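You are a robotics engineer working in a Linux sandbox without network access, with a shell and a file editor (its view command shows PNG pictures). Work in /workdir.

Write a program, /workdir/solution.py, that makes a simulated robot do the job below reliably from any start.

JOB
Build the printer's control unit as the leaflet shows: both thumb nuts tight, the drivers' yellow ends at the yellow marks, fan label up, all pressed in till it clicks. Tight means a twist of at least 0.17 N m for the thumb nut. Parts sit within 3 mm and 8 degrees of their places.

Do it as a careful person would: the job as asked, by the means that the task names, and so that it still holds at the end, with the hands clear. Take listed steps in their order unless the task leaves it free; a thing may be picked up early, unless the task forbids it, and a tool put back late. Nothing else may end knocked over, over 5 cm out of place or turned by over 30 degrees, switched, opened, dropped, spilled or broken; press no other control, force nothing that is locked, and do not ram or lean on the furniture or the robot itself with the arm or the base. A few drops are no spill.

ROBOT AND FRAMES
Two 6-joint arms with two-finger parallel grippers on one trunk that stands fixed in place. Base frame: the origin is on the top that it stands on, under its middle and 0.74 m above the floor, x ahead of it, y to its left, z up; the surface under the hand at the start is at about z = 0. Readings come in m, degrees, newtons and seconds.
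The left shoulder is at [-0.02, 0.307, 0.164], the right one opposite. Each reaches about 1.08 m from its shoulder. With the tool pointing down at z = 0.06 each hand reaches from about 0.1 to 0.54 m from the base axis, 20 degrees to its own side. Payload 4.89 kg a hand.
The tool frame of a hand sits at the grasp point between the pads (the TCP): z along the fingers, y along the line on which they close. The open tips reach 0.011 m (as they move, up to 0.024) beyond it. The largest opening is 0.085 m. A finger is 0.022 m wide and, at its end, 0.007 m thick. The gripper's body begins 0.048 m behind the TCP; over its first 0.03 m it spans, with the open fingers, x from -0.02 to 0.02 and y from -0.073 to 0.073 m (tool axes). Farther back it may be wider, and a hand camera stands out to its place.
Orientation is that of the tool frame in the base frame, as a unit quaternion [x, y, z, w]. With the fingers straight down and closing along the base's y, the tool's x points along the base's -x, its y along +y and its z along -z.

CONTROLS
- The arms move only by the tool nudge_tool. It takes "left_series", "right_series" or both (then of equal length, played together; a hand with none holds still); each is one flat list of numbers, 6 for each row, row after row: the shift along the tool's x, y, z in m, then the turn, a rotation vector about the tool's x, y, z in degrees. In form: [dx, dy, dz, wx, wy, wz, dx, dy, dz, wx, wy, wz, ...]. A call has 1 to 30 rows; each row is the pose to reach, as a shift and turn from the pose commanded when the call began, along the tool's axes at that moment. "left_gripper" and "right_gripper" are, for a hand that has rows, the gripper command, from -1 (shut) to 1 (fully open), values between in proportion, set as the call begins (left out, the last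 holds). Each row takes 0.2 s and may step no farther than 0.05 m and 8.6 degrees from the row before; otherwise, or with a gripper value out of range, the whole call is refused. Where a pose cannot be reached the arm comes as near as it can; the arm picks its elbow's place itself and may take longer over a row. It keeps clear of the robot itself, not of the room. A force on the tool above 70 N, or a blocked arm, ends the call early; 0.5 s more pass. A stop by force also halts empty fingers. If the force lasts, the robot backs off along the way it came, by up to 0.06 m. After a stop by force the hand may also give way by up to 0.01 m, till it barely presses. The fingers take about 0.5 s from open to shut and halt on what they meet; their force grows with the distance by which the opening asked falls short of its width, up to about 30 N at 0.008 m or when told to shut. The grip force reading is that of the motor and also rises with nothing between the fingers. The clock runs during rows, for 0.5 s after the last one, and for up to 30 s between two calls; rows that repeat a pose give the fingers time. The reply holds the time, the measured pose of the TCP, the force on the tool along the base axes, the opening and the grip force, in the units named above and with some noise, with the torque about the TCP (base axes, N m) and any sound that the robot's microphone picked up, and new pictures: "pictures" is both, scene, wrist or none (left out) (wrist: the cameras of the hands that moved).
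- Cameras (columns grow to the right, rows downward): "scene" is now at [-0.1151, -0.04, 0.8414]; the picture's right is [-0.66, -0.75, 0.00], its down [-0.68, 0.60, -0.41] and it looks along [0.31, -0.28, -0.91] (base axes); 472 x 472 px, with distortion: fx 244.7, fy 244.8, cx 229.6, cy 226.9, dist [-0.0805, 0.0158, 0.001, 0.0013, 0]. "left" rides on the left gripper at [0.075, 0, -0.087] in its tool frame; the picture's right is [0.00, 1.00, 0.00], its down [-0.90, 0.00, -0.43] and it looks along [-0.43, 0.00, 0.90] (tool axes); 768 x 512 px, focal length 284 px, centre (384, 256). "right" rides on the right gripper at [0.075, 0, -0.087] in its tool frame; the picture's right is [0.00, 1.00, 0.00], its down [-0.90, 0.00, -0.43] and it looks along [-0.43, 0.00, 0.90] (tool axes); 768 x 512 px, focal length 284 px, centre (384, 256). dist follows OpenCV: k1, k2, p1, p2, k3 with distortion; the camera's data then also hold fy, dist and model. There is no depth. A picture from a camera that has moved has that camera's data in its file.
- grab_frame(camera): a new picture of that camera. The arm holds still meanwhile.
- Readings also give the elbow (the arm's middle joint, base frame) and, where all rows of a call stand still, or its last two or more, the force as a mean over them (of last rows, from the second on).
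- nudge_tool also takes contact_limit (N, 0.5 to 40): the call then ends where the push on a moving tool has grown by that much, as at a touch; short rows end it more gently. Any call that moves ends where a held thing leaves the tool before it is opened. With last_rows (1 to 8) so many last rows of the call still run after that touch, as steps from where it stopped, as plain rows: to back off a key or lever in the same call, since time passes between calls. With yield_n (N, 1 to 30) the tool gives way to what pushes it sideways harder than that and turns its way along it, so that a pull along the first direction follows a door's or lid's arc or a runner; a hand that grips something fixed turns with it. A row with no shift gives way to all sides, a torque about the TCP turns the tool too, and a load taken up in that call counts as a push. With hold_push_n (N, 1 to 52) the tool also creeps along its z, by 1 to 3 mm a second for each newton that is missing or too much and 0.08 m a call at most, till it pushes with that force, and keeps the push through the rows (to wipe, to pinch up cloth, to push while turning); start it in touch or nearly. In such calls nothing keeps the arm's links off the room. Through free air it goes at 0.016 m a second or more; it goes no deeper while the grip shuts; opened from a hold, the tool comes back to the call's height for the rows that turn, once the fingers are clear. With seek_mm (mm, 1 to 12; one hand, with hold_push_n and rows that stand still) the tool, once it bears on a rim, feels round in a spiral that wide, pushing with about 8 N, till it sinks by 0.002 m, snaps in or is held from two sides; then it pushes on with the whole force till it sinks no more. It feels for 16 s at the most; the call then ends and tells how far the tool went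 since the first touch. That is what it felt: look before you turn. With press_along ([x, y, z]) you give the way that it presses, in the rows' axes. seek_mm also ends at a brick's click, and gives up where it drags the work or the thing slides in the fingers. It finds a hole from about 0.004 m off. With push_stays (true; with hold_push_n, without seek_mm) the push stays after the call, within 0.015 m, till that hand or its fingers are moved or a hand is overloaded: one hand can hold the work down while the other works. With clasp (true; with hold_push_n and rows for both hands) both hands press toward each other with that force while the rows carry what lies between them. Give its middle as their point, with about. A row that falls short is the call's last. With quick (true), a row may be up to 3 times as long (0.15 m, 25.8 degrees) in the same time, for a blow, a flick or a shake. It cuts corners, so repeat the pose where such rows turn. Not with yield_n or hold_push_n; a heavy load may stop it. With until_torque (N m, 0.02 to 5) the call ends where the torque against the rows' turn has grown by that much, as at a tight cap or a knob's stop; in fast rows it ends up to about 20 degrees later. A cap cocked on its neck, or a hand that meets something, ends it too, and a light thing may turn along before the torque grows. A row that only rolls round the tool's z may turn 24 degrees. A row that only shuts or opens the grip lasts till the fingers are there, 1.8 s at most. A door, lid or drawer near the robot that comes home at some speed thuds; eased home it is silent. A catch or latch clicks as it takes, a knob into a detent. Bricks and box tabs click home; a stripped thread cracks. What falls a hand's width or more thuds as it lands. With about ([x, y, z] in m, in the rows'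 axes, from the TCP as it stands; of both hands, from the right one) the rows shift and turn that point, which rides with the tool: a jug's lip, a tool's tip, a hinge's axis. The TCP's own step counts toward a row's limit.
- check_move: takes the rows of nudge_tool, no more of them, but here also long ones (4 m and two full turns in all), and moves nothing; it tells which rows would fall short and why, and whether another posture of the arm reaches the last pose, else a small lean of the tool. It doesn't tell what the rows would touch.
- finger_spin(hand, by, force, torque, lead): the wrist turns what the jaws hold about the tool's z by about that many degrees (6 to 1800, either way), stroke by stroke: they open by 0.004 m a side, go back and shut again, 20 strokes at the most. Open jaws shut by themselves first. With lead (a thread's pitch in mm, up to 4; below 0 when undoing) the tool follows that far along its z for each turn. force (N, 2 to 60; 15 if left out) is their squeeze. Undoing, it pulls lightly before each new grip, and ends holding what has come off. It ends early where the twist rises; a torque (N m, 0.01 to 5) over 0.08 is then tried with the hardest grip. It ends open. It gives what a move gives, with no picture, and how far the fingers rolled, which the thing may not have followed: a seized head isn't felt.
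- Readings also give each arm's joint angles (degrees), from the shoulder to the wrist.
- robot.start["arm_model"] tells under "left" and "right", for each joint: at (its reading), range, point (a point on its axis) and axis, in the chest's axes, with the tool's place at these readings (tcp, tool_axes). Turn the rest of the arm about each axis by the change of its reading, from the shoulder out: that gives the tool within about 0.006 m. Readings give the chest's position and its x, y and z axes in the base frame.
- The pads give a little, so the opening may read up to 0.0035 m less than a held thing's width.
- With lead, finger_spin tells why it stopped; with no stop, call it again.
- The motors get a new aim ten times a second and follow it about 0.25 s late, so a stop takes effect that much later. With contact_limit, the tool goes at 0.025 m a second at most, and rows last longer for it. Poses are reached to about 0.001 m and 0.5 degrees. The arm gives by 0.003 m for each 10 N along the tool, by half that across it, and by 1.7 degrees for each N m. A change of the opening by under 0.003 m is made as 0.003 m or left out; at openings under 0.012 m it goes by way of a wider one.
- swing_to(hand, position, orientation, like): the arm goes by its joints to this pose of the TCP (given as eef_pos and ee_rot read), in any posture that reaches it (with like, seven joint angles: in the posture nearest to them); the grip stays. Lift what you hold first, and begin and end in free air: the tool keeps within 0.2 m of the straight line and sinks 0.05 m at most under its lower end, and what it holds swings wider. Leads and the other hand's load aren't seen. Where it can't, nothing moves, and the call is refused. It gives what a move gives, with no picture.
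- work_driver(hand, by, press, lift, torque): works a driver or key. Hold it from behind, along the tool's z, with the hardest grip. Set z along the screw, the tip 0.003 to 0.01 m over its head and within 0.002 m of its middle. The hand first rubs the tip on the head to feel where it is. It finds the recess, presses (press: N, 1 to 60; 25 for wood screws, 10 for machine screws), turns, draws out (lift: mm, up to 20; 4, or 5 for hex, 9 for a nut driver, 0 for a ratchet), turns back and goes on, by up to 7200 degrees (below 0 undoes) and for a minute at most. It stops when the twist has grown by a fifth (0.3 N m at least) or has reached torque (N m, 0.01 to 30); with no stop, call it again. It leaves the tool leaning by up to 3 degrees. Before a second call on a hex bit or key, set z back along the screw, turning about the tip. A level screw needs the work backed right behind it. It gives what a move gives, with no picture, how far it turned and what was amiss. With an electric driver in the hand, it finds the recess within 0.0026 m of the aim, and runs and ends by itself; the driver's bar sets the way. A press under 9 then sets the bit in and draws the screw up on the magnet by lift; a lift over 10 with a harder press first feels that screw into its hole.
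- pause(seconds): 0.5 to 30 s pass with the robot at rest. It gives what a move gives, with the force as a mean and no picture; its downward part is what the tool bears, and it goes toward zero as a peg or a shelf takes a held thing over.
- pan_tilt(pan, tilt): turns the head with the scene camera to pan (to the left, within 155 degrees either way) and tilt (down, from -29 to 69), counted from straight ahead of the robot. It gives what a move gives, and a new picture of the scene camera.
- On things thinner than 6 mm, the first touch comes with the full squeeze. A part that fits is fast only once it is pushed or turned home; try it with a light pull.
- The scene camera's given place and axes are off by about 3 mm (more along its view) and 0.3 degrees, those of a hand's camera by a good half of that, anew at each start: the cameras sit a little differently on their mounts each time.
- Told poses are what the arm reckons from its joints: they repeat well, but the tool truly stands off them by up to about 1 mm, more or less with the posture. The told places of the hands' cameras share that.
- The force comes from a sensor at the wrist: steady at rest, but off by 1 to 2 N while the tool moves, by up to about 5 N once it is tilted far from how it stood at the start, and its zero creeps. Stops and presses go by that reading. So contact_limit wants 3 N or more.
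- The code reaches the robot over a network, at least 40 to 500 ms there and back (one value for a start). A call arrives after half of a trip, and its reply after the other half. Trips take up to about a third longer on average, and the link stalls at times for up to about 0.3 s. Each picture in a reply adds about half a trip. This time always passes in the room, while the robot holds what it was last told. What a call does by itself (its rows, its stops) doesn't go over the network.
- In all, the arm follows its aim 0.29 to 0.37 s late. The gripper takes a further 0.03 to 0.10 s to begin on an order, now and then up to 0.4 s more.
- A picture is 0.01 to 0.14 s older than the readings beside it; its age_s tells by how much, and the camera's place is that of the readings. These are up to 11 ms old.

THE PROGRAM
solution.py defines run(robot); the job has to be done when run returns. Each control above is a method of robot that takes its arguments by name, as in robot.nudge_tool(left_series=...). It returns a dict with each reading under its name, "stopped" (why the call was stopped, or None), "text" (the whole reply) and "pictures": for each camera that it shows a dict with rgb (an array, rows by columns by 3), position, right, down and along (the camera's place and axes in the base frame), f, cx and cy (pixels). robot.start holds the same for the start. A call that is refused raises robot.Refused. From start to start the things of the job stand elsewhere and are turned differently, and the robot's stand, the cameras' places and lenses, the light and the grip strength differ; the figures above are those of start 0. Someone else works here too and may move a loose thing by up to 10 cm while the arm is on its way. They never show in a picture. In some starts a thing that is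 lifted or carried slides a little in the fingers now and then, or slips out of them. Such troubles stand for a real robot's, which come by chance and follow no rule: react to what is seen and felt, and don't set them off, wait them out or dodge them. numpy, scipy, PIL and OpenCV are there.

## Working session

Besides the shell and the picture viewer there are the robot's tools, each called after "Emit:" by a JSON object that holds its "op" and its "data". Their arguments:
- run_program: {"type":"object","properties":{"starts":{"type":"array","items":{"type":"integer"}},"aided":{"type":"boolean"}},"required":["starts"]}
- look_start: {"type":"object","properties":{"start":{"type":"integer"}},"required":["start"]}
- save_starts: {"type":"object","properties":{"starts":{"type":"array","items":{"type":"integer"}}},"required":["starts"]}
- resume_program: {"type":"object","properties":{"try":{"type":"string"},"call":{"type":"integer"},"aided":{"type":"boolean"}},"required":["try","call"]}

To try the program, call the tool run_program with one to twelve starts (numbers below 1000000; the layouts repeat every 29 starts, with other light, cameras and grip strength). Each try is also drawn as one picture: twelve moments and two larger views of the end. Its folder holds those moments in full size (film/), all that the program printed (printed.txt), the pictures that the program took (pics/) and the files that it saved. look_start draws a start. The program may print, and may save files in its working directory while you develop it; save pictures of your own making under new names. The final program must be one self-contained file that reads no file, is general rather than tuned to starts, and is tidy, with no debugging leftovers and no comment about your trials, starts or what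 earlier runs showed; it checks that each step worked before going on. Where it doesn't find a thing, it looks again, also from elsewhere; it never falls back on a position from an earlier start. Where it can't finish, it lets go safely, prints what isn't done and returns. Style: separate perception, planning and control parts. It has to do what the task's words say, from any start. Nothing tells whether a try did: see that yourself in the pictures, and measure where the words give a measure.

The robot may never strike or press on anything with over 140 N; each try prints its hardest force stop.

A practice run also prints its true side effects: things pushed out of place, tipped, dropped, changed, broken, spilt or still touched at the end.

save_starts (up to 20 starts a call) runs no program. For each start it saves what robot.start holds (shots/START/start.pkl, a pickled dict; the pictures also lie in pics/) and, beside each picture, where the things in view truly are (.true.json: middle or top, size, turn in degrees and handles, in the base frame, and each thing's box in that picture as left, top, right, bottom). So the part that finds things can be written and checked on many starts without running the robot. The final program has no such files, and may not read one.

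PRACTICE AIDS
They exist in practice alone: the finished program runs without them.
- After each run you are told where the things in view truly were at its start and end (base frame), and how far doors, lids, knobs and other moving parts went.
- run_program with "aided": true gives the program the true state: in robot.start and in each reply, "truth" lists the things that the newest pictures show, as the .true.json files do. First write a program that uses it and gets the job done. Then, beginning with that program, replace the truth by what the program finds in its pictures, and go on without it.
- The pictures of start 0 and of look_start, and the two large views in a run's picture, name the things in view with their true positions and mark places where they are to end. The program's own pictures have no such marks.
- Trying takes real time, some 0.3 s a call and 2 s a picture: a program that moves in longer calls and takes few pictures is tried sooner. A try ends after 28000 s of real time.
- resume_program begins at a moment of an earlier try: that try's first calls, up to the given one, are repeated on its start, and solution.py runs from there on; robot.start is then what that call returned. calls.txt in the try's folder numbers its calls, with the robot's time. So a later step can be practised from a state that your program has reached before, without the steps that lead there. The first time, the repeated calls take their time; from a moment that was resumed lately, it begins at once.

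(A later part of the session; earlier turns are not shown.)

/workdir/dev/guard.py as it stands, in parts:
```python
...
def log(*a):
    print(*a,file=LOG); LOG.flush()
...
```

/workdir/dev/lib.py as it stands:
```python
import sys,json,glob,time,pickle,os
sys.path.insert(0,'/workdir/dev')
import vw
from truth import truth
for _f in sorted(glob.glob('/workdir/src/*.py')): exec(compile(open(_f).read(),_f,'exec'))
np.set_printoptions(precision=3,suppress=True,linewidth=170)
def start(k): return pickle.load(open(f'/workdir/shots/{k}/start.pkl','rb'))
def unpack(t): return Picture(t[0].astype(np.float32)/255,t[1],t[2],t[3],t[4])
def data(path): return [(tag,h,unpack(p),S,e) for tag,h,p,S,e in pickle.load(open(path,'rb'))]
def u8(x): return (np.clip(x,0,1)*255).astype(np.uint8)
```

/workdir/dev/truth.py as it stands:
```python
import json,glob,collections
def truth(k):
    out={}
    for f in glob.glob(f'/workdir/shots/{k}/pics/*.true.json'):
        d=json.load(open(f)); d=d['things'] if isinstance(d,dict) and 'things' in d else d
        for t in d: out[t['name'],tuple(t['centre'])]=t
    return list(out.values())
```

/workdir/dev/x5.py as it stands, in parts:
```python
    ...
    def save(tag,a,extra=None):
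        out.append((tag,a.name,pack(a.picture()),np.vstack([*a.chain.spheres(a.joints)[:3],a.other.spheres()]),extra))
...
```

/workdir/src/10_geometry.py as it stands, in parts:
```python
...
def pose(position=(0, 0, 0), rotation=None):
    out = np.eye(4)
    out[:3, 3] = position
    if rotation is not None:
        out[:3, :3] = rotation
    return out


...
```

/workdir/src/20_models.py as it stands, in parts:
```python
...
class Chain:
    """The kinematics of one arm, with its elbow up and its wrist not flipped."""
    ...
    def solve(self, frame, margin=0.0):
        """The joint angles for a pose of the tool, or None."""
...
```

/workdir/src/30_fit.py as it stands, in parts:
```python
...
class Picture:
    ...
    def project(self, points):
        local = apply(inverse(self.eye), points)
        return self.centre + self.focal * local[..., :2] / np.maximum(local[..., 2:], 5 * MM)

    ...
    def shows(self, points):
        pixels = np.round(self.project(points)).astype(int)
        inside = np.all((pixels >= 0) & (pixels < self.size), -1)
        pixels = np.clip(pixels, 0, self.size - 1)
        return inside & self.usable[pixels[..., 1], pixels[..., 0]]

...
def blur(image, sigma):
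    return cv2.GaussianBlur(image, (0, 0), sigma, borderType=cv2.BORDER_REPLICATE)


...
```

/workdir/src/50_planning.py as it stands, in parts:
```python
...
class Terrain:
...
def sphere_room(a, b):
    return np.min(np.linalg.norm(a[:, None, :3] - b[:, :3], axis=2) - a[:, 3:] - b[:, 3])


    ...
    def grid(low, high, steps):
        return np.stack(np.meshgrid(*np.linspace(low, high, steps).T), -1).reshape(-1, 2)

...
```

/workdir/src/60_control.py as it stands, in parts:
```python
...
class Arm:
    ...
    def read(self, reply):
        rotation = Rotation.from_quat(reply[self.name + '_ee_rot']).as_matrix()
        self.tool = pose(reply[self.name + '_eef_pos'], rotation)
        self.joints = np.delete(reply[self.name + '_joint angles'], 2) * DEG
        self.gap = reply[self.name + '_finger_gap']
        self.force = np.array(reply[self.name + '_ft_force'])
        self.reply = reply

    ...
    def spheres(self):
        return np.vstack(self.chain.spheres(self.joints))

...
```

Emit:
{"op": "run_program", "data": {"starts": [2,3,4,6,7,8,9,10], "aided": true}}

```text
start 2: the program ran to its end; ended at 60 s after 20 calls; force stops 0; side effects: none; picture: runs/009_start2/film.png
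truly, at the start (base frame, m): controller chassis middle [0.308, -0.548, 0.02], turned -94.0 degrees; control board middle [0.189, -0.249, 0.014], turned 66.0 degrees; stepper driver middle [0.225, -0.77, 0.007], turned -111.0 degrees; stepper driver middle [0.228, -0.838, 0.007], turned -9.0 degrees; stepper driver middle [0.161, -0.769, 0.007], turned 34.0 degrees; stepper driver middle [0.327, -0.737, 0.007], turned -165.0 degrees; stepper driver middle [0.268, -0.746, 0.007], turned 173.0 degrees; terminal block middle [0.115, -0.724, 0.007], turned 111.0 degrees; terminal block middle [0.426, -0.609, 0.007], turned 147.0 degrees; terminal block middle [0.51, -0.887, 0.007], turned 21.0 degrees; blade fuse middle [0.08, -0.539, 0.003], turned 90.0 degrees; blade fuse middle [0.428, -0.465, 0.003], turned 99.0 degrees; relay middle [0.377, -0.241, 0.008], turned -116.0 degrees; radio module middle [0.336, -0.331, 0.009], turned 92.0 degrees; thumb nut middle [0.469, -0.501, 0.009], turned 162.0 degrees; thumb nut middle [0.487, -0.436, 0.009], turned 125.0 degrees
truly, at the end (base frame, m): controller chassis middle [0.308, -0.548, 0.02], turned -94.0 degrees; control board middle [0.189, -0.249, 0.014], turned 66.0 degrees; blade fuse middle [0.428, -0.465, 0.003], turned 99.0 degrees; relay middle [0.377, -0.241, 0.008], turned -116.0 degrees; radio module middle [0.336, -0.331, 0.009], turned 92.0 degrees; thumb nut middle [0.487, -0.436, 0.009], turned 125.0 degrees; fuse stand middle [0.403, -0.319, 0.006], turned -90.0 degrees; planet gear middle [0.353, -0.014, 0.01], turned -68.0 degrees; pin cap middle [0.428, -0.004, 0.006], turned 90.0 degrees; bronze bush middle [0.28, -0.025, 0.01], turned -90.0 degrees; bronze bush middle [0.274, 0.023, 0.01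], turned -90.0 degrees; pin cap middle [0.428, 0.056, 0.006], turned 90.0 degrees; planet gear middle [0.361, 0.056, 0.01], turned -79.0 degrees; control unit leaflet middle [0.645, -0.543, 0.133], turned -89.0 degrees; ring gear middle [0.288, 0.436, 0.017], turned -86.0 degrees; bronze bush middle [0.268, 0.071, 0.01], turned -90.0 degrees

start 3: the program ran to its end; ended at 69 s after 24 calls; force stops 0; side effects: none; picture: runs/009_start3/film.png
truly, at the start (base frame, m): controller chassis middle [0.327, -0.132, 0.02], turned -92.0 degrees; control board middle [0.22, 0.215, 0.014], turned 132.0 degrees; stepper driver middle [0.343, -0.348, 0.007], turned -94.0 degrees; stepper driver middle [0.371, -0.386, 0.012], turned -113.0 degrees; terminal block middle [0.342, -0.471, 0.007], turned 67.0 degrees; terminal block middle [0.433, -0.461, 0.007], turned 39.0 degrees; blade fuse middle [0.455, -0.245, 0.003], turned 110.0 degrees; relay middle [0.274, 0.086, 0.008], turned -128.0 degrees; radio module middle [0.16, -0.068, 0.009], turned 68.0 degrees; thumb nut middle [0.501, -0.106, 0.009], turned 21.0 degrees; thumb nut middle [0.507, 0.1, 0.009], turned 140.0 degrees; fan bridge middle [0.527, -0.407, 0.026], turned 163.0 degrees; board fan middle [0.464, -0.175, 0.008], turned -81.0 degrees; control unit leaflet middle [0.647, -0.1, 0.133], turned -91.0 degrees; fuse stand middle [0.403, 0.081, 0.006], turned -90.0 degrees
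truly, at the end (base frame, m): controller chassis middle [0.327, -0.132, 0.02], turned -92.0 degrees; control board middle [0.22, 0.215, 0.014], turned 132.0 degrees; stepper driver middle [0.234, -0.341, 0.007], turned -5.0 degrees; terminal block middle [0.291, -0.342, 0.007], turned 92.0 degrees; terminal block middle [0.342, -0.471, 0.007], turned 67.0 degrees; terminal block middle [0.433, -0.461, 0.007], turned 39.0 degrees; relay middle [0.274, 0.086, 0.008], turned -128.0 degrees; radio module middle [0.16, -0.068, 0.009], turned 68.0 degrees; fan bridge middle [0.527, -0.407, 0.026], turned 163.0 degrees; board fan middle [0.464, -0.175, 0.008], turned -81.0 degrees; planet gear middle [0.353, 0.386, 0.01], turned -68.0 degrees; bronze bush middle [0.274, 0.423, 0.01], turned -90.0 degrees; fuse stand middle [0.403, 0.081, 0.006], turned -90.0 degrees; orange t-shirt middle [0.205, -0.795, 0.022], its own corners (two of the hem, then the upper outer ends) [[0.155, -0.818, 0.003], [0.209, -0.789, 0.002], [0.238, -0.857, 0.001], [0.161, -0.68, 0.002]], the middle of its top edge [0.251, -0.76, 0.002], 22% lying open; sun gear middle [0.278, 0.536, 0.01], turned -81.0 degrees; planet gear middle [0.353, 0.526, 0.01], turned -90.0 degrees

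start 4: the program ran to its end; ended at 66 s after 24 calls; force stops 0; side effects: none; picture: runs/009_start4/film.png
truly, at the start (base frame, m): controller chassis middle [0.21, -0.311, 0.02], turned 91.0 degrees; control board middle [0.148, -0.039, 0.014], turned -110.0 degrees; stepper driver middle [0.207, -0.501, 0.007], turned 177.0 degrees; stepper driver middle [0.326, -0.489, 0.012], turned -102.0 degrees; stepper driver middle [0.238, -0.653, 0.007], turned 118.0 degrees; stepper driver middle [0.299, -0.544, 0.007], turned -38.0 degrees; stepper driver middle [0.22, -0.602, 0.007], turned 143.0 degrees; terminal block middle [0.337, -0.602, 0.007], turned -92.0 degrees; terminal block middle [0.427, -0.3, 0.007], turned -112.0 degrees; terminal block middle [0.439, -0.425, 0.007], turned 148.0 degrees; blade fuse middle [0.471, -0.246, 0.003], turned -80.0 degrees; blade fuse middle [0.559, -0.049, 0.003], turned -143.0 degrees; relay middle [0.32, 0.029, 0.008], turned 51.0 degrees; radio module middle [0.468, -0.17, 0.009], turned -2.0 degrees; thumb nut middle [0.343, -0.403, 0.009], turned -125.0 degrees; thumb nut middle [0.401, -0.219, 0.009], turned 21.0 degrees
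truly, at the end (base frame, m): controller chassis middle [0.21, -0.311, 0.02], turned 91.0 degrees; control board middle [0.148, -0.039, 0.014], turned -110.0 degrees; stepper driver middle [0.326, -0.489, 0.012], turned -102.0 degrees; stepper driver middle [0.238, -0.653, 0.007], turned 118.0 degrees; stepper driver middle [0.299, -0.544, 0.007], turned -38.0 degrees; stepper driver middle [0.22, -0.602, 0.007], turned 143.0 degrees; terminal block middle [0.337, -0.602, 0.007], turned -92.0 degrees; relay middle [0.32, 0.029, 0.008], turned 51.0 degrees; radio module middle [0.468, -0.17, 0.009], turned -2.0 degrees; thumb nut middle [0.401, -0.219, 0.009], turned 21.0 degrees; fan bridge middle [0.426, -0.634, 0.026], turned 148.0 degrees; board fan middle [0.423, -0.513, 0.008], turned -87.0 degrees; bronze bush middle [0.28, 0.175, 0.01], turned -90.0 degrees; fuse stand middle [0.403, -0.119, 0.006], turned -90.0 degrees; planet gear middle [0.361, 0.256, 0.01], turned -79.0 degrees; planet gear middle [0.353, 0.326, 0.01], turned -90.0 degrees

start 6: the program ran to its end; ended at 59 s after 22 calls; force stops 0; side effects: none; picture: runs/009_start6/film.png
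truly, at the start (base frame, m): controller chassis middle [0.323, -0.444, 0.02], turned -90.0 degrees; control board middle [0.118, -0.219, 0.014], turned 56.0 degrees; stepper driver middle [0.109, -0.599, 0.007], turned -78.0 degrees; stepper driver middle [0.211, -0.712, 0.007], turned 2.0 degrees; stepper driver middle [0.374, -0.713, 0.007], turned 23.0 degrees; stepper driver middle [0.326, -0.668, 0.007], turned -130.0 degrees; stepper driver middle [0.371, -0.785, 0.007], turned 138.0 degrees; terminal block middle [0.48, -0.773, 0.007], turned 92.0 degrees; terminal block middle [0.158, -0.766, 0.007], turned 169.0 degrees; terminal block middle [0.546, -0.734, 0.007], turned -82.0 degrees; blade fuse middle [0.474, -0.213, 0.003], turned 49.0 degrees; relay middle [0.48, -0.165, 0.008], turned 28.0 degrees; radio module middle [0.294, -0.146, 0.009], turned 167.0 degrees; thumb nut middle [0.458, -0.35, 0.009], turned 113.0 degrees; thumb nut middle [0.507, -0.347, 0.009], turned 144.0 degrees; fan bridge middle [0.484, -0.58, 0.026], turned 21.0 degrees
truly, at the end (base frame, m): controller chassis middle [0.323, -0.444, 0.02], turned -90.0 degrees; control board middle [0.118, -0.219, 0.014], turned 56.0 degrees; blade fuse middle [0.28, -0.248, 0.003], turned -103.0 degrees; blade fuse middle [0.474, -0.213, 0.003], turned 49.0 degrees; relay middle [0.48, -0.165, 0.008], turned 28.0 degrees; radio module middle [0.294, -0.146, 0.009], turned 167.0 degrees; thumb nut middle [0.458, -0.35, 0.009], turned 113.0 degrees; thumb nut middle [0.507, -0.347, 0.009], turned 144.0 degrees; fan bridge middle [0.484, -0.58, 0.026], turned 21.0 degrees; board fan middle [0.455, -0.454, 0.008], turned 68.0 degrees; fuse stand middle [0.403, -0.219, 0.006], turned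 -90.0 degrees; pin cap middle [0.428, 0.096, 0.006], turned 90.0 degrees; planet gear middle [0.353, 0.086, 0.01], turned -68.0 degrees; bronze bush middle [0.28, 0.075, 0.01], turned -90.0 degrees; pin cap middle [0.428, 0.156, 0.006], turned 90.0 degrees; bronze bush middle [0.274, 0.123, 0.01], turned -90.0 degrees

start 7: the program ran to its end; ended at 66 s after 24 calls; force stops 0; side effects: none; picture: runs/009_start7/film.png
truly, at the start (base frame, m): controller chassis middle [0.266, -0.09, 0.02], turned -90.0 degrees; control board middle [0.053, 0.194, 0.014], turned 43.0 degrees; stepper driver middle [0.16, -0.244, 0.007], turned -93.0 degrees; stepper driver middle [0.095, -0.229, 0.007], turned -146.0 degrees; stepper driver middle [0.329, -0.351, 0.007], turned -164.0 degrees; stepper driver middle [0.281, -0.298, 0.012], turned -85.0 degrees; terminal block middle [0.207, -0.353, 0.007], turned -166.0 degrees; terminal block middle [0.327, -0.295, 0.007], turned 127.0 degrees; terminal block middle [0.121, -0.144, 0.007], turned -54.0 degrees; blade fuse middle [0.231, 0.283, 0.003], turned 80.0 degrees; relay middle [0.425, 0.179, 0.008], turned 54.0 degrees; radio module middle [0.26, 0.206, 0.009], turned 96.0 degrees; thumb nut middle [0.45, 0.025, 0.009], turned 93.0 degrees; thumb nut middle [0.399, 0.054, 0.009], turned -75.0 degrees; fan bridge middle [0.406, -0.355, 0.026], turned 178.0 degrees; board fan middle [0.433, -0.089, 0.008], turned -60.0 degrees
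truly, at the end (base frame, m): controller chassis middle [0.266, -0.09, 0.02], turned -90.0 degrees; control board middle [0.053, 0.194, 0.014], turned 43.0 degrees; stepper driver middle [0.16, -0.244, 0.007], turned -93.0 degrees; stepper driver middle [0.095, -0.229, 0.007], turned -146.0 degrees; stepper driver middle [0.329, -0.351, 0.007], turned -164.0 degrees; stepper driver middle [0.281, -0.298, 0.012], turned -85.0 degrees; stepper driver middle [0.156, -0.294, 0.007], turned -64.0 degrees; terminal block middle [0.207, -0.353, 0.007], turned -166.0 degrees; terminal block middle [0.327, -0.295, 0.007], turned 127.0 degrees; terminal block middle [0.121, -0.144, 0.007], turned -54.0 degrees; blade fuse middle [0.231, 0.283, 0.003], turned 80.0 degrees; relay middle [0.425, 0.179, 0.008], turned 54.0 degrees; radio module middle [0.26, 0.206, 0.009], turned 96.0 degrees; thumb nut middle [0.45, 0.025, 0.009], turned 93.0 degrees; thumb nut middle [0.399, 0.054, 0.009], turned -75.0 degrees; fan bridge middle [0.406, -0.355, 0.026], turned 178.0 degrees

start 8: the program ran to its end; ended at 69 s after 21 calls; force stops 0; side effects: none; picture: runs/009_start8/film.png
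truly, at the start (base frame, m): controller chassis middle [0.314, -0.146, 0.02], turned -92.0 degrees; control board middle [0.327, 0.232, 0.014], turned -24.0 degrees; stepper driver middle [0.131, -0.229, 0.007], turned -104.0 degrees; stepper driver middle [0.166, -0.311, 0.007], turned -108.0 degrees; stepper driver middle [0.298, -0.471, 0.007], turned -98.0 degrees; stepper driver middle [0.423, -0.325, 0.007], turned 109.0 degrees; stepper driver middle [0.348, -0.394, 0.007], turned 112.0 degrees; terminal block middle [0.254, -0.455, 0.007], turned 148.0 degrees; terminal block middle [0.182, -0.378, 0.007], turned 158.0 degrees; terminal block middle [0.404, -0.395, 0.007], turned 113.0 degrees; blade fuse middle [0.491, -0.008, 0.003], turned 178.0 degrees; blade fuse middle [0.132, -0.116, 0.003], turned 92.0 degrees; relay middle [0.267, 0.053, 0.008], turned -81.0 degrees; radio module middle [0.191, 0.002, 0.009], turned 106.0 degrees; thumb nut middle [0.491, -0.104, 0.009], turned 95.0 degrees; thumb nut middle [0.427, -0.01, 0.009], turned 107.0 degrees
truly, at the end (base frame, m): controller chassis middle [0.314, -0.146, 0.02], turned -92.0 degrees; control board middle [0.327, 0.232, 0.014], turned -24.0 degrees; blade fuse middle [0.491, -0.008, 0.003], turned 178.0 degrees; blade fuse middle [0.132, -0.116, 0.003], turned 92.0 degrees; relay middle [0.267, 0.053, 0.008], turned -81.0 degrees; radio module middle [0.191, 0.002, 0.009], turned 106.0 degrees; thumb nut middle [0.491, -0.104, 0.009], turned 95.0 degrees; thumb nut middle [0.427, -0.01, 0.009], turned 107.0 degrees; board fan middle [0.457, -0.217, 0.008], turned -111.0 degrees; bronze bush middle [0.28, 0.375, 0.01], turned -90.0 degrees; planet gear middle [0.353, 0.386, 0.01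], turned -68.0 degrees; bronze bush middle [0.274, 0.423, 0.01], turned -90.0 degrees; pin cap middle [0.428, 0.396, 0.006], turned 90.0 degrees; planet gear middle [0.361, 0.456, 0.01], turned -79.0 degrees; fuse stand middle [0.403, 0.081, 0.006], turned -90.0 degrees; bronze bush middle [0.268, 0.471, 0.01], turned -90.0 degrees

start 9: the program ran to its end; ended at 54 s after 21 calls; force stops 0; side effects: none; picture: runs/009_start9/film.png
truly, at the start (base frame, m): controller chassis middle [0.329, -0.432, 0.02], turned -91.0 degrees; control board middle [0.187, -0.162, 0.014], turned 114.0 degrees; stepper driver middle [0.206, -0.638, 0.007], turned 166.0 degrees; stepper driver middle [0.127, -0.558, 0.012], turned -96.0 degrees; stepper driver middle [0.151, -0.709, 0.007], turned -100.0 degrees; stepper driver middle [0.329, -0.628, 0.007], turned -116.0 degrees; stepper driver middle [0.337, -0.741, 0.007], turned -156.0 degrees; terminal block middle [0.211, -0.683, 0.007], turned -111.0 degrees; terminal block middle [0.339, -0.811, 0.007], turned 177.0 degrees; terminal block middle [0.181, -0.457, 0.007], turned 106.0 degrees; blade fuse middle [0.197, -0.332, 0.003], turned -72.0 degrees; blade fuse middle [0.488, -0.189, 0.003], turned 92.0 degrees; relay middle [0.439, -0.305, 0.008], turned 78.0 degrees; radio module middle [0.472, -0.357, 0.009], turned 92.0 degrees; thumb nut middle [0.451, -0.418, 0.009], turned 109.0 degrees; thumb nut middle [0.471, -0.234, 0.009], turned -22.0 degrees
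truly, at the end (base frame, m): controller chassis middle [0.329, -0.432, 0.02], turned -91.0 degrees; control board middle [0.187, -0.162, 0.014], turned 114.0 degrees; stepper driver middle [0.329, -0.628, 0.007], turned -116.0 degrees; blade fuse middle [0.197, -0.332, 0.003], turned -72.0 degrees; blade fuse middle [0.488, -0.189, 0.003], turned 92.0 degrees; relay middle [0.439, -0.305, 0.008], turned 78.0 degrees; radio module middle [0.472, -0.357, 0.009], turned 92.0 degrees; thumb nut middle [0.451, -0.418, 0.009], turned 109.0 degrees; thumb nut middle [0.471, -0.234, 0.009], turned -22.0 degrees; fan bridge middle [0.543, -0.729, 0.026], turned -17.0 degrees; board fan middle [0.465, -0.491, 0.008], turned -139.0 degrees; fuse stand middle [0.403, -0.219, 0.006], turned -90.0 degrees; bronze bush middle [0.28, 0.075, 0.01], turned -90.0 degrees; bronze bush middle [0.274, 0.123, 0.01], turned -90.0 degrees; planet gear middle [0.353, 0.086, 0.01], turned -68.0 degrees; spool winder leaflet middle [0.642, 0.361, 0.133], turned -90.0 degrees

start 10: the program ran to its end; ended at 54 s after 20 calls; force stops 0; side effects: none; picture: runs/009_start10/film.png
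truly, at the start (base frame, m): controller chassis middle [0.347, -0.536, 0.02], turned -87.0 degrees; control board middle [0.229, -0.226, 0.014], turned -67.0 degrees; stepper driver middle [0.159, -0.786, 0.007], turned -61.0 degrees; stepper driver middle [0.202, -0.657, 0.007], turned 129.0 degrees; stepper driver middle [0.311, -0.891, 0.007], turned -65.0 degrees; stepper driver middle [0.299, -0.747, 0.007], turned 10.0 degrees; stepper driver middle [0.403, -0.816, 0.007], turned -13.0 degrees; terminal block middle [0.363, -0.886, 0.007], turned -163.0 degrees; terminal block middle [0.089, -0.747, 0.007], turned -148.0 degrees; terminal block middle [0.347, -0.778, 0.007], turned 44.0 degrees; blade fuse middle [0.17, -0.482, 0.003], turned 132.0 degrees; blade fuse middle [0.228, -0.584, 0.003], turned -29.0 degrees; relay middle [0.351, -0.276, 0.008], turned -79.0 degrees; radio module middle [0.405, -0.225, 0.009], turned -169.0 degrees; thumb nut middle [0.505, -0.509, 0.009], turned -167.0 degrees; thumb nut middle [0.462, -0.449, 0.009], turned -9.0 degrees
truly, at the end (base frame, m): controller chassis middle [0.347, -0.536, 0.02], turned -87.0 degrees; control board middle [0.229, -0.226, 0.014], turned -67.0 degrees; relay middle [0.351, -0.276, 0.008], turned -79.0 degrees; radio module middle [0.405, -0.225, 0.009], turned -169.0 degrees; thumb nut middle [0.462, -0.449, 0.009], turned -9.0 degrees; fuse stand middle [0.403, -0.319, 0.006], turned -90.0 degrees; pin cap middle [0.428, -0.004, 0.006], turned 90.0 degrees; planet gear middle [0.353, -0.014, 0.01], turned -68.0 degrees; bronze bush middle [0.28, -0.025, 0.01], turned -90.0 degrees; pin cap middle [0.428, 0.056, 0.006], turned 90.0 degrees; planet gear middle [0.361, 0.056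, 0.01], turned -79.0 degrees; bronze bush middle [0.274, 0.023, 0.01], turned -90.0 degrees; control unit leaflet middle [0.642, -0.514, 0.133], turned -90.0 degrees; pin cap middle [0.428, 0.116, 0.006], turned 90.0 degrees; bronze bush middle [0.268, 0.071, 0.01], turned -90.0 degrees; ring gear middle [0.288, 0.436, 0.017], turned -86.0 degrees
```

```bash
cd /workdir; cat runs/009_start*/log.txt | grep -v "done" ; cat > dev/t13.py <<'E'
exec(open('/workdir/dev/lib.py').read())
files=sorted(glob.glob('runs/00[89]_start*/data.pkl'))
ims=[]; 
for f in files:
    D=data(f); row=[]
    for tag,h,p,S,e in D:
        if tag=='survey':
            fm=np.zeros((512,768),bool); fm[440:505,150:240]=1; fm[440:505,528:618]=1
            row.append(np.median(p.rgb[fm],0))
    row=np.array(row); print(f[5:16],(row[:,1]*255).round(),np.log(row[:,0]/row[:,1]).round(2)[[0,1,2,4,5,6]],np.log(row[:,2]/row[:,1]).round(2)[[0,1,2,4,5,6]])
    ims+= [cv2.resize(u8(D[i][2].rgb),None,fx=.4,fy=.4,interpolation=cv2.INTER_AREA) for i in (1,5)]
vw.save('a',vw.grid(ims,5))
E
python dev/t13.py
```

```text
survey right the left arm did not get there (stopped in row 9 (left hand): the arm was blocked (forearm on something outside); the commanded pose is now the measured one)
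survey right the left arm did not get there (stopped in row 9 (left hand): the arm was blocked (forearm on something outside); the commanded pose is now the measured one)
controller chassis right the right arm did not get there (None)
008_start0/ [25. 26. 27. 39. 37. 22. 24. 44. 25.] [0.08 0.07 0.07 0.08 0.09 0.12] [-0.22 -0.26 -0.25 -0.11 -0.26 -0.23]
008_start1/ [25. 21. 25. 42. 48. 29. 25. 49. 28.] [0.08 0.09 0.04 0.04 0.03 0.11] [-0.22 -0.21 -0.27 -0.11 -0.19 -0.22]
009_start10 [26. 25. 32. 43. 28. 28. 49. 28.] [0.07 0.11 0.06 0.04 0.04 0.  ] [-0.21 -0.22 -0.25 -0.2  -0.2  -0.06]
009_start2/ [23. 23. 29. 35. 30. 26. 51. 29.] [ 0.04  0.08  0.03 -0.03  0.   -0.02] [-0.14 -0.14 -0.19 -0.11 -0.12 -0.04]
009_start3/ [21. 20. 20. 39. 43. 21. 22. 49. 25.] [0.05 0.   0.   0.   0.05 0.04] [-0.21 -0.22 -0.22 -0.05 -0.1  -0.15]
009_start4/ [24. 25. 29. 44. 38. 23. 22. 44. 24.] [0.04 0.08 0.03 0.   0.   0.04] [-0.09 -0.13 -0.11  0.05 -0.04 -0.05]
009_start6/ [23. 23. 28. 37. 46. 28. 29. 45. 28.] [0.04 0.08 0.07 0.   0.04 0.03] [-0.25 -0.25 -0.24 -0.12 -0.2  -0.23]
009_start7/ [21. 19. 24. 39. 42. 25. 25. 44. 25.] [0.09 0.1  0.04 0.05 0.08 0.08] [-0.21 -0.24 -0.23 -0.07 -0.13 -0.22]
009_start8/ [25. 26. 31. 52. 47. 29. 34. 52. 25.] [0.08 0.07 0.09 0.   0.03 0.03] [-0.22 -0.21 -0.18 -0.09 -0.11 -0.16]
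009_start9/ [27. 26. 33. 52. 47. 28. 31. 57. 31.] [0.   0.04 0.   0.02 0.04 0.06] [-0.08 -0.12 -0.13 -0.07 -0.15 -0.14]
```

View /workdir/v/a.png

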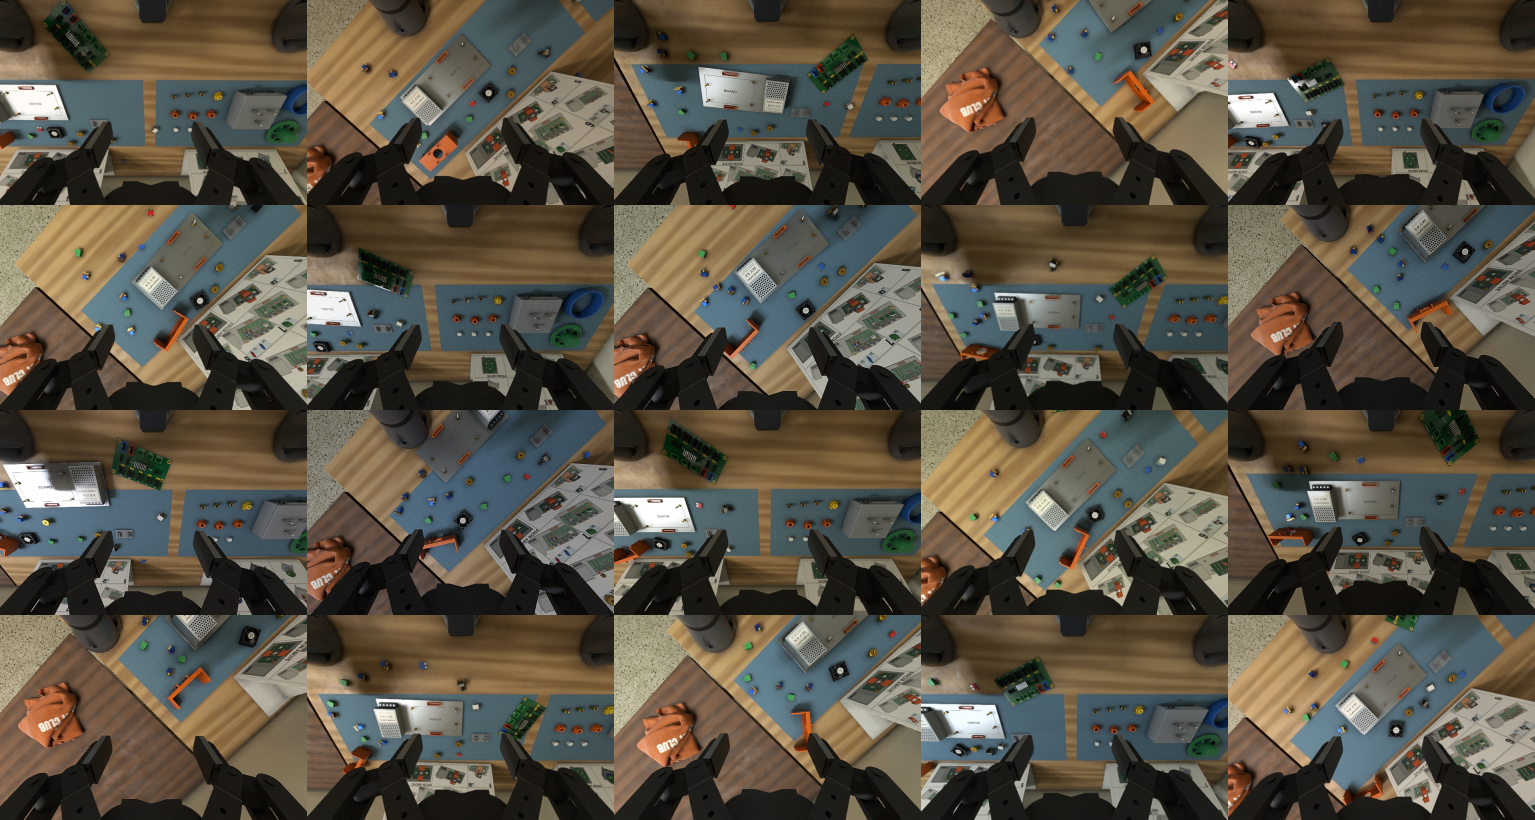

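```bash
cd /workdir; grep -B16 "blocked" runs/009_start2/calls.log | grep -E "^#|left_eef|left_ee_rot" | cut -c1-200; cat runs/009_start*/log.txt | grep -c blocked; grep -l "(None)" runs/009_start*/log.txt; cat > dev/t14.py <<'E'
exec(open('/workdir/dev/lib.py').read())
ims=[]
for k in (2,10,0,4):
    D=data(glob.glob(f'runs/00[89]_start{k}/data.pkl')[0])
    X,Y=np.meshgrid(np.arange(0.9,-0.25,-0.003),np.arange(0.9,-0.3,-0.003),indexing='ij'); P=np.stack([X,Y,0*X],-1)
    st=[]
    for tag,h,p,S,e in D[:4]:
        uv=p.project(P).astype(np.float32); im=cv2.remap(p.rgb,uv[...,0],uv[...,1],cv2.INTER_LINEAR); im[~p.shows(P)]=np.nan; st.append(im)
    m=np.nan_to_num(np.nanmedian(st,0)); m=u8(m**.8)
    for y in np.arange(0.9,-0.3,-0.1): m[::3,int(round((0.9-y)/0.003))]=255
    for x in np.arange(0.9,-0.2,-0.1): m[int(round((0.9-x)/0.003)),::3]=255
    ims.append(m)
vw.save('a',np.hstack(ims))
E
python dev/t14.py 2>/dev/null
```

```text
    left_ee_rot: [-0.299, 0.954, -0.002, 0.0]
2
runs/009_start4/log.txt
```

View /workdir/v/a.png

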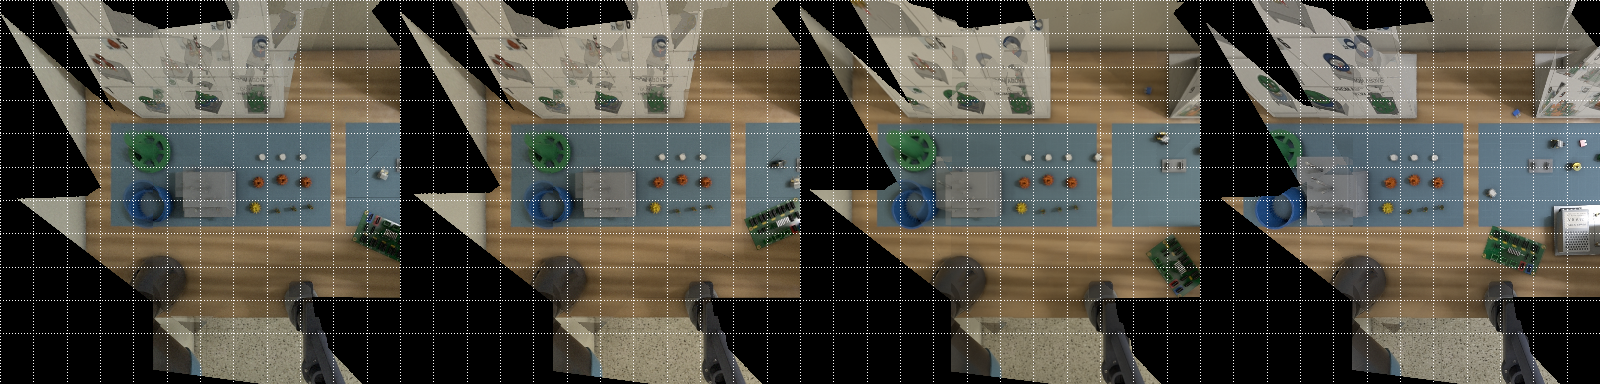

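```bash
cd /workdir; grep -v -E "force|torque|gap|left_" runs/009_start4/calls.log | sed -n '/#17/,/#23/p' | cut -c1-220; sed -n 1,3p runs/009_start4/calls.txt
```

```text
#17 nudge_tool {'right_series': '6 rows [-0.0046, 0.0141, -0.0006, -2.4677, 1.0033, 39.3993]', 'quick': True, 'pictures': 'wrist'} wall 2.0 total 37
    clock: 45.9
    right_eef_pos: [0.2281, -0.2821, 0.1401]
    right_ee_rot: [0.866, 0.5, 0.001, -0.003]
#18 nudge_tool {'right_series': '16 rows [-0.5122, 0.2148, -0.1788, -0.0301, -0.1889, -64.9992]', 'quick': True} wall 2.2 total 39
    clock: 50.1
    right_eef_pos: [0.157, -0.8335, 0.3161]
    right_ee_rot: [0.463, 0.887, 0.001, 0.001]
    clock: 53.6
    right_eef_pos: [0.1573, -0.8334, 0.3162]
    right_ee_rot: [0.463, 0.887, 0.001, 0.001]
    clock: 56.2
    right_eef_pos: [0.1572, -0.8333, 0.3161]
    right_ee_rot: [0.463, 0.887, 0.001, 0.001]
    clock: 58.1
    right_eef_pos: [0.1573, -0.8333, 0.3162]
    right_ee_rot: [0.463, 0.887, 0.001, 0.001]
    clock: 60.2
    right_eef_pos: [0.1573, -0.8333, 0.3161]
    right_ee_rot: [0.463, 0.887, 0.001, 0.001]
    clock: 63.2
    right_eef_pos: [0.1573, -0.8332, 0.3161]
    right_ee_rot: [0.463, 0.887, 0.001, 0.001]
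    clock: 65.3
    right_eef_pos: [0.1574, -0.8333, 0.3161]
    right_ee_rot: [0.463, 0.887, 0.001, 0.001]
1 2.7 s nudge_tool
2 4.3 s nudge_tool
3 6.8 s nudge_tool
```

```bash
cd /workdir; grep -v -E "force|torque|gap|left_e" runs/009_start4/calls.log | sed -n '/#14/,/#17/p' | cut -c1-220; cat > dev/t15.py <<'E'
exec(open('/workdir/dev/lib.py').read())
import re
c=Chain('right',start(4))
t=open('runs/009_start4/calls.log').read().split('#')[14:18]
for b in t:
    p=eval(re.search(r'right_eef_pos: (.*)',b).group(1)); r=eval(re.search(r'right_ee_rot: (.*)',b).group(1))
    q=c.solve(pose(p,Rotation.from_quat(r).as_matrix())); S=c.spheres(q); print(np.degrees(q),[round(sphere_room(S[0],s),3) for s in S[2:]])
E
python dev/t15.py
```

```text
#14 nudge_tool {'right_series': '6 rows [0.1695, 0.1048, -0.0007, 0.0783, 0.021, 0.0489]', 'quick': True, 'pictures': 'wrist'} wall 1.9 total 30
    clock: 38.6
    right_eef_pos: [0.3668, -0.442, 0.069]
    right_ee_rot: [0.499, 0.867, 0.0, 0.0]
#15 nudge_tool {'right_series': '8 rows [0.1835, -0.0529, -0.0745, 13.0651, 22.6649, -58.933]', 'quick': True, 'pictures': 'wrist'} wall 2.2 total 33
    clock: 41.2
    right_eef_pos: [0.2291, -0.3098, 0.1433]
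    right_ee_rot: [0.001, 0.976, 0.0, -0.218]
#16 nudge_tool {'right_series': '10 rows [0.0147, 0.0334, 0.0107, -19.6751, -19.6751, 88.3713]', 'quick': True, 'pictures': 'wrist'} wall 2.3 total 35
    clock: 43.8
    right_eef_pos: [0.2139, -0.2794, 0.1399]
    right_ee_rot: [0.647, 0.763, -0.018, -0.014]
    right hand out of reach, approached as far as the arm can: row 8 (row 8: the arm would meet the robot's body; short by 0.004 m and 10.0 degrees)
#17 nudge_tool {'right_series': '6 rows [-0.0046, 0.0141, -0.0006, -2.4677, 1.0033, 39.3993]', 'quick': True, 'pictures': 'wrist'} wall 2.0 total 37
[-29.91  -15.64  147.614 131.973  90.     29.935] [np.float64(0.08), np.float64(0.101)]
[ -5.112 -27.639 137.891  85.155  92.148  -4.517] [np.float64(0.133), np.float64(0.051)]
[  3.048 -47.766 147.076  96.729  90.398  83.651] [np.float64(0.083), np.float64(0.006)]
[  0.846 -48.038 147.71   99.605  89.644 120.844] [np.float64(0.079), np.float64(0.02)]
```

```bash
cd /workdir; cat > dev/t16.py <<'E'
exec(open('/workdir/dev/lib.py').read())
files=sorted(glob.glob('runs/00[89]_start*/data.pkl'))
ims=[]
for f in files[:8]:
    D=data(f)
    for i in (1,2,4,5):
        p=D[i][2]; L=np.log(blur(p.rgb,1.0)+0.02); c1=(L[...,0]-L[...,1])[p.usable]; c2=(L[...,2]-L[...,1])[p.usable]
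        H=np.histogram2d(c2,c1,180,[(-1.2,0.6),(-0.8,1.0)])[0][::-1]; im=cv2.applyColorMap(u8(np.log1p(H)/8.5),cv2.COLORMAP_INFERNO)[...,::-1].copy()
        im[::3,0:180:20]=90; im[0:180:20,::3]=90; im[60,:]=200; im[:,80]=200; ims.append(im)
vw.save('a',vw.grid(ims,8))
E
python dev/t16.py
```

```text
(no output)
```

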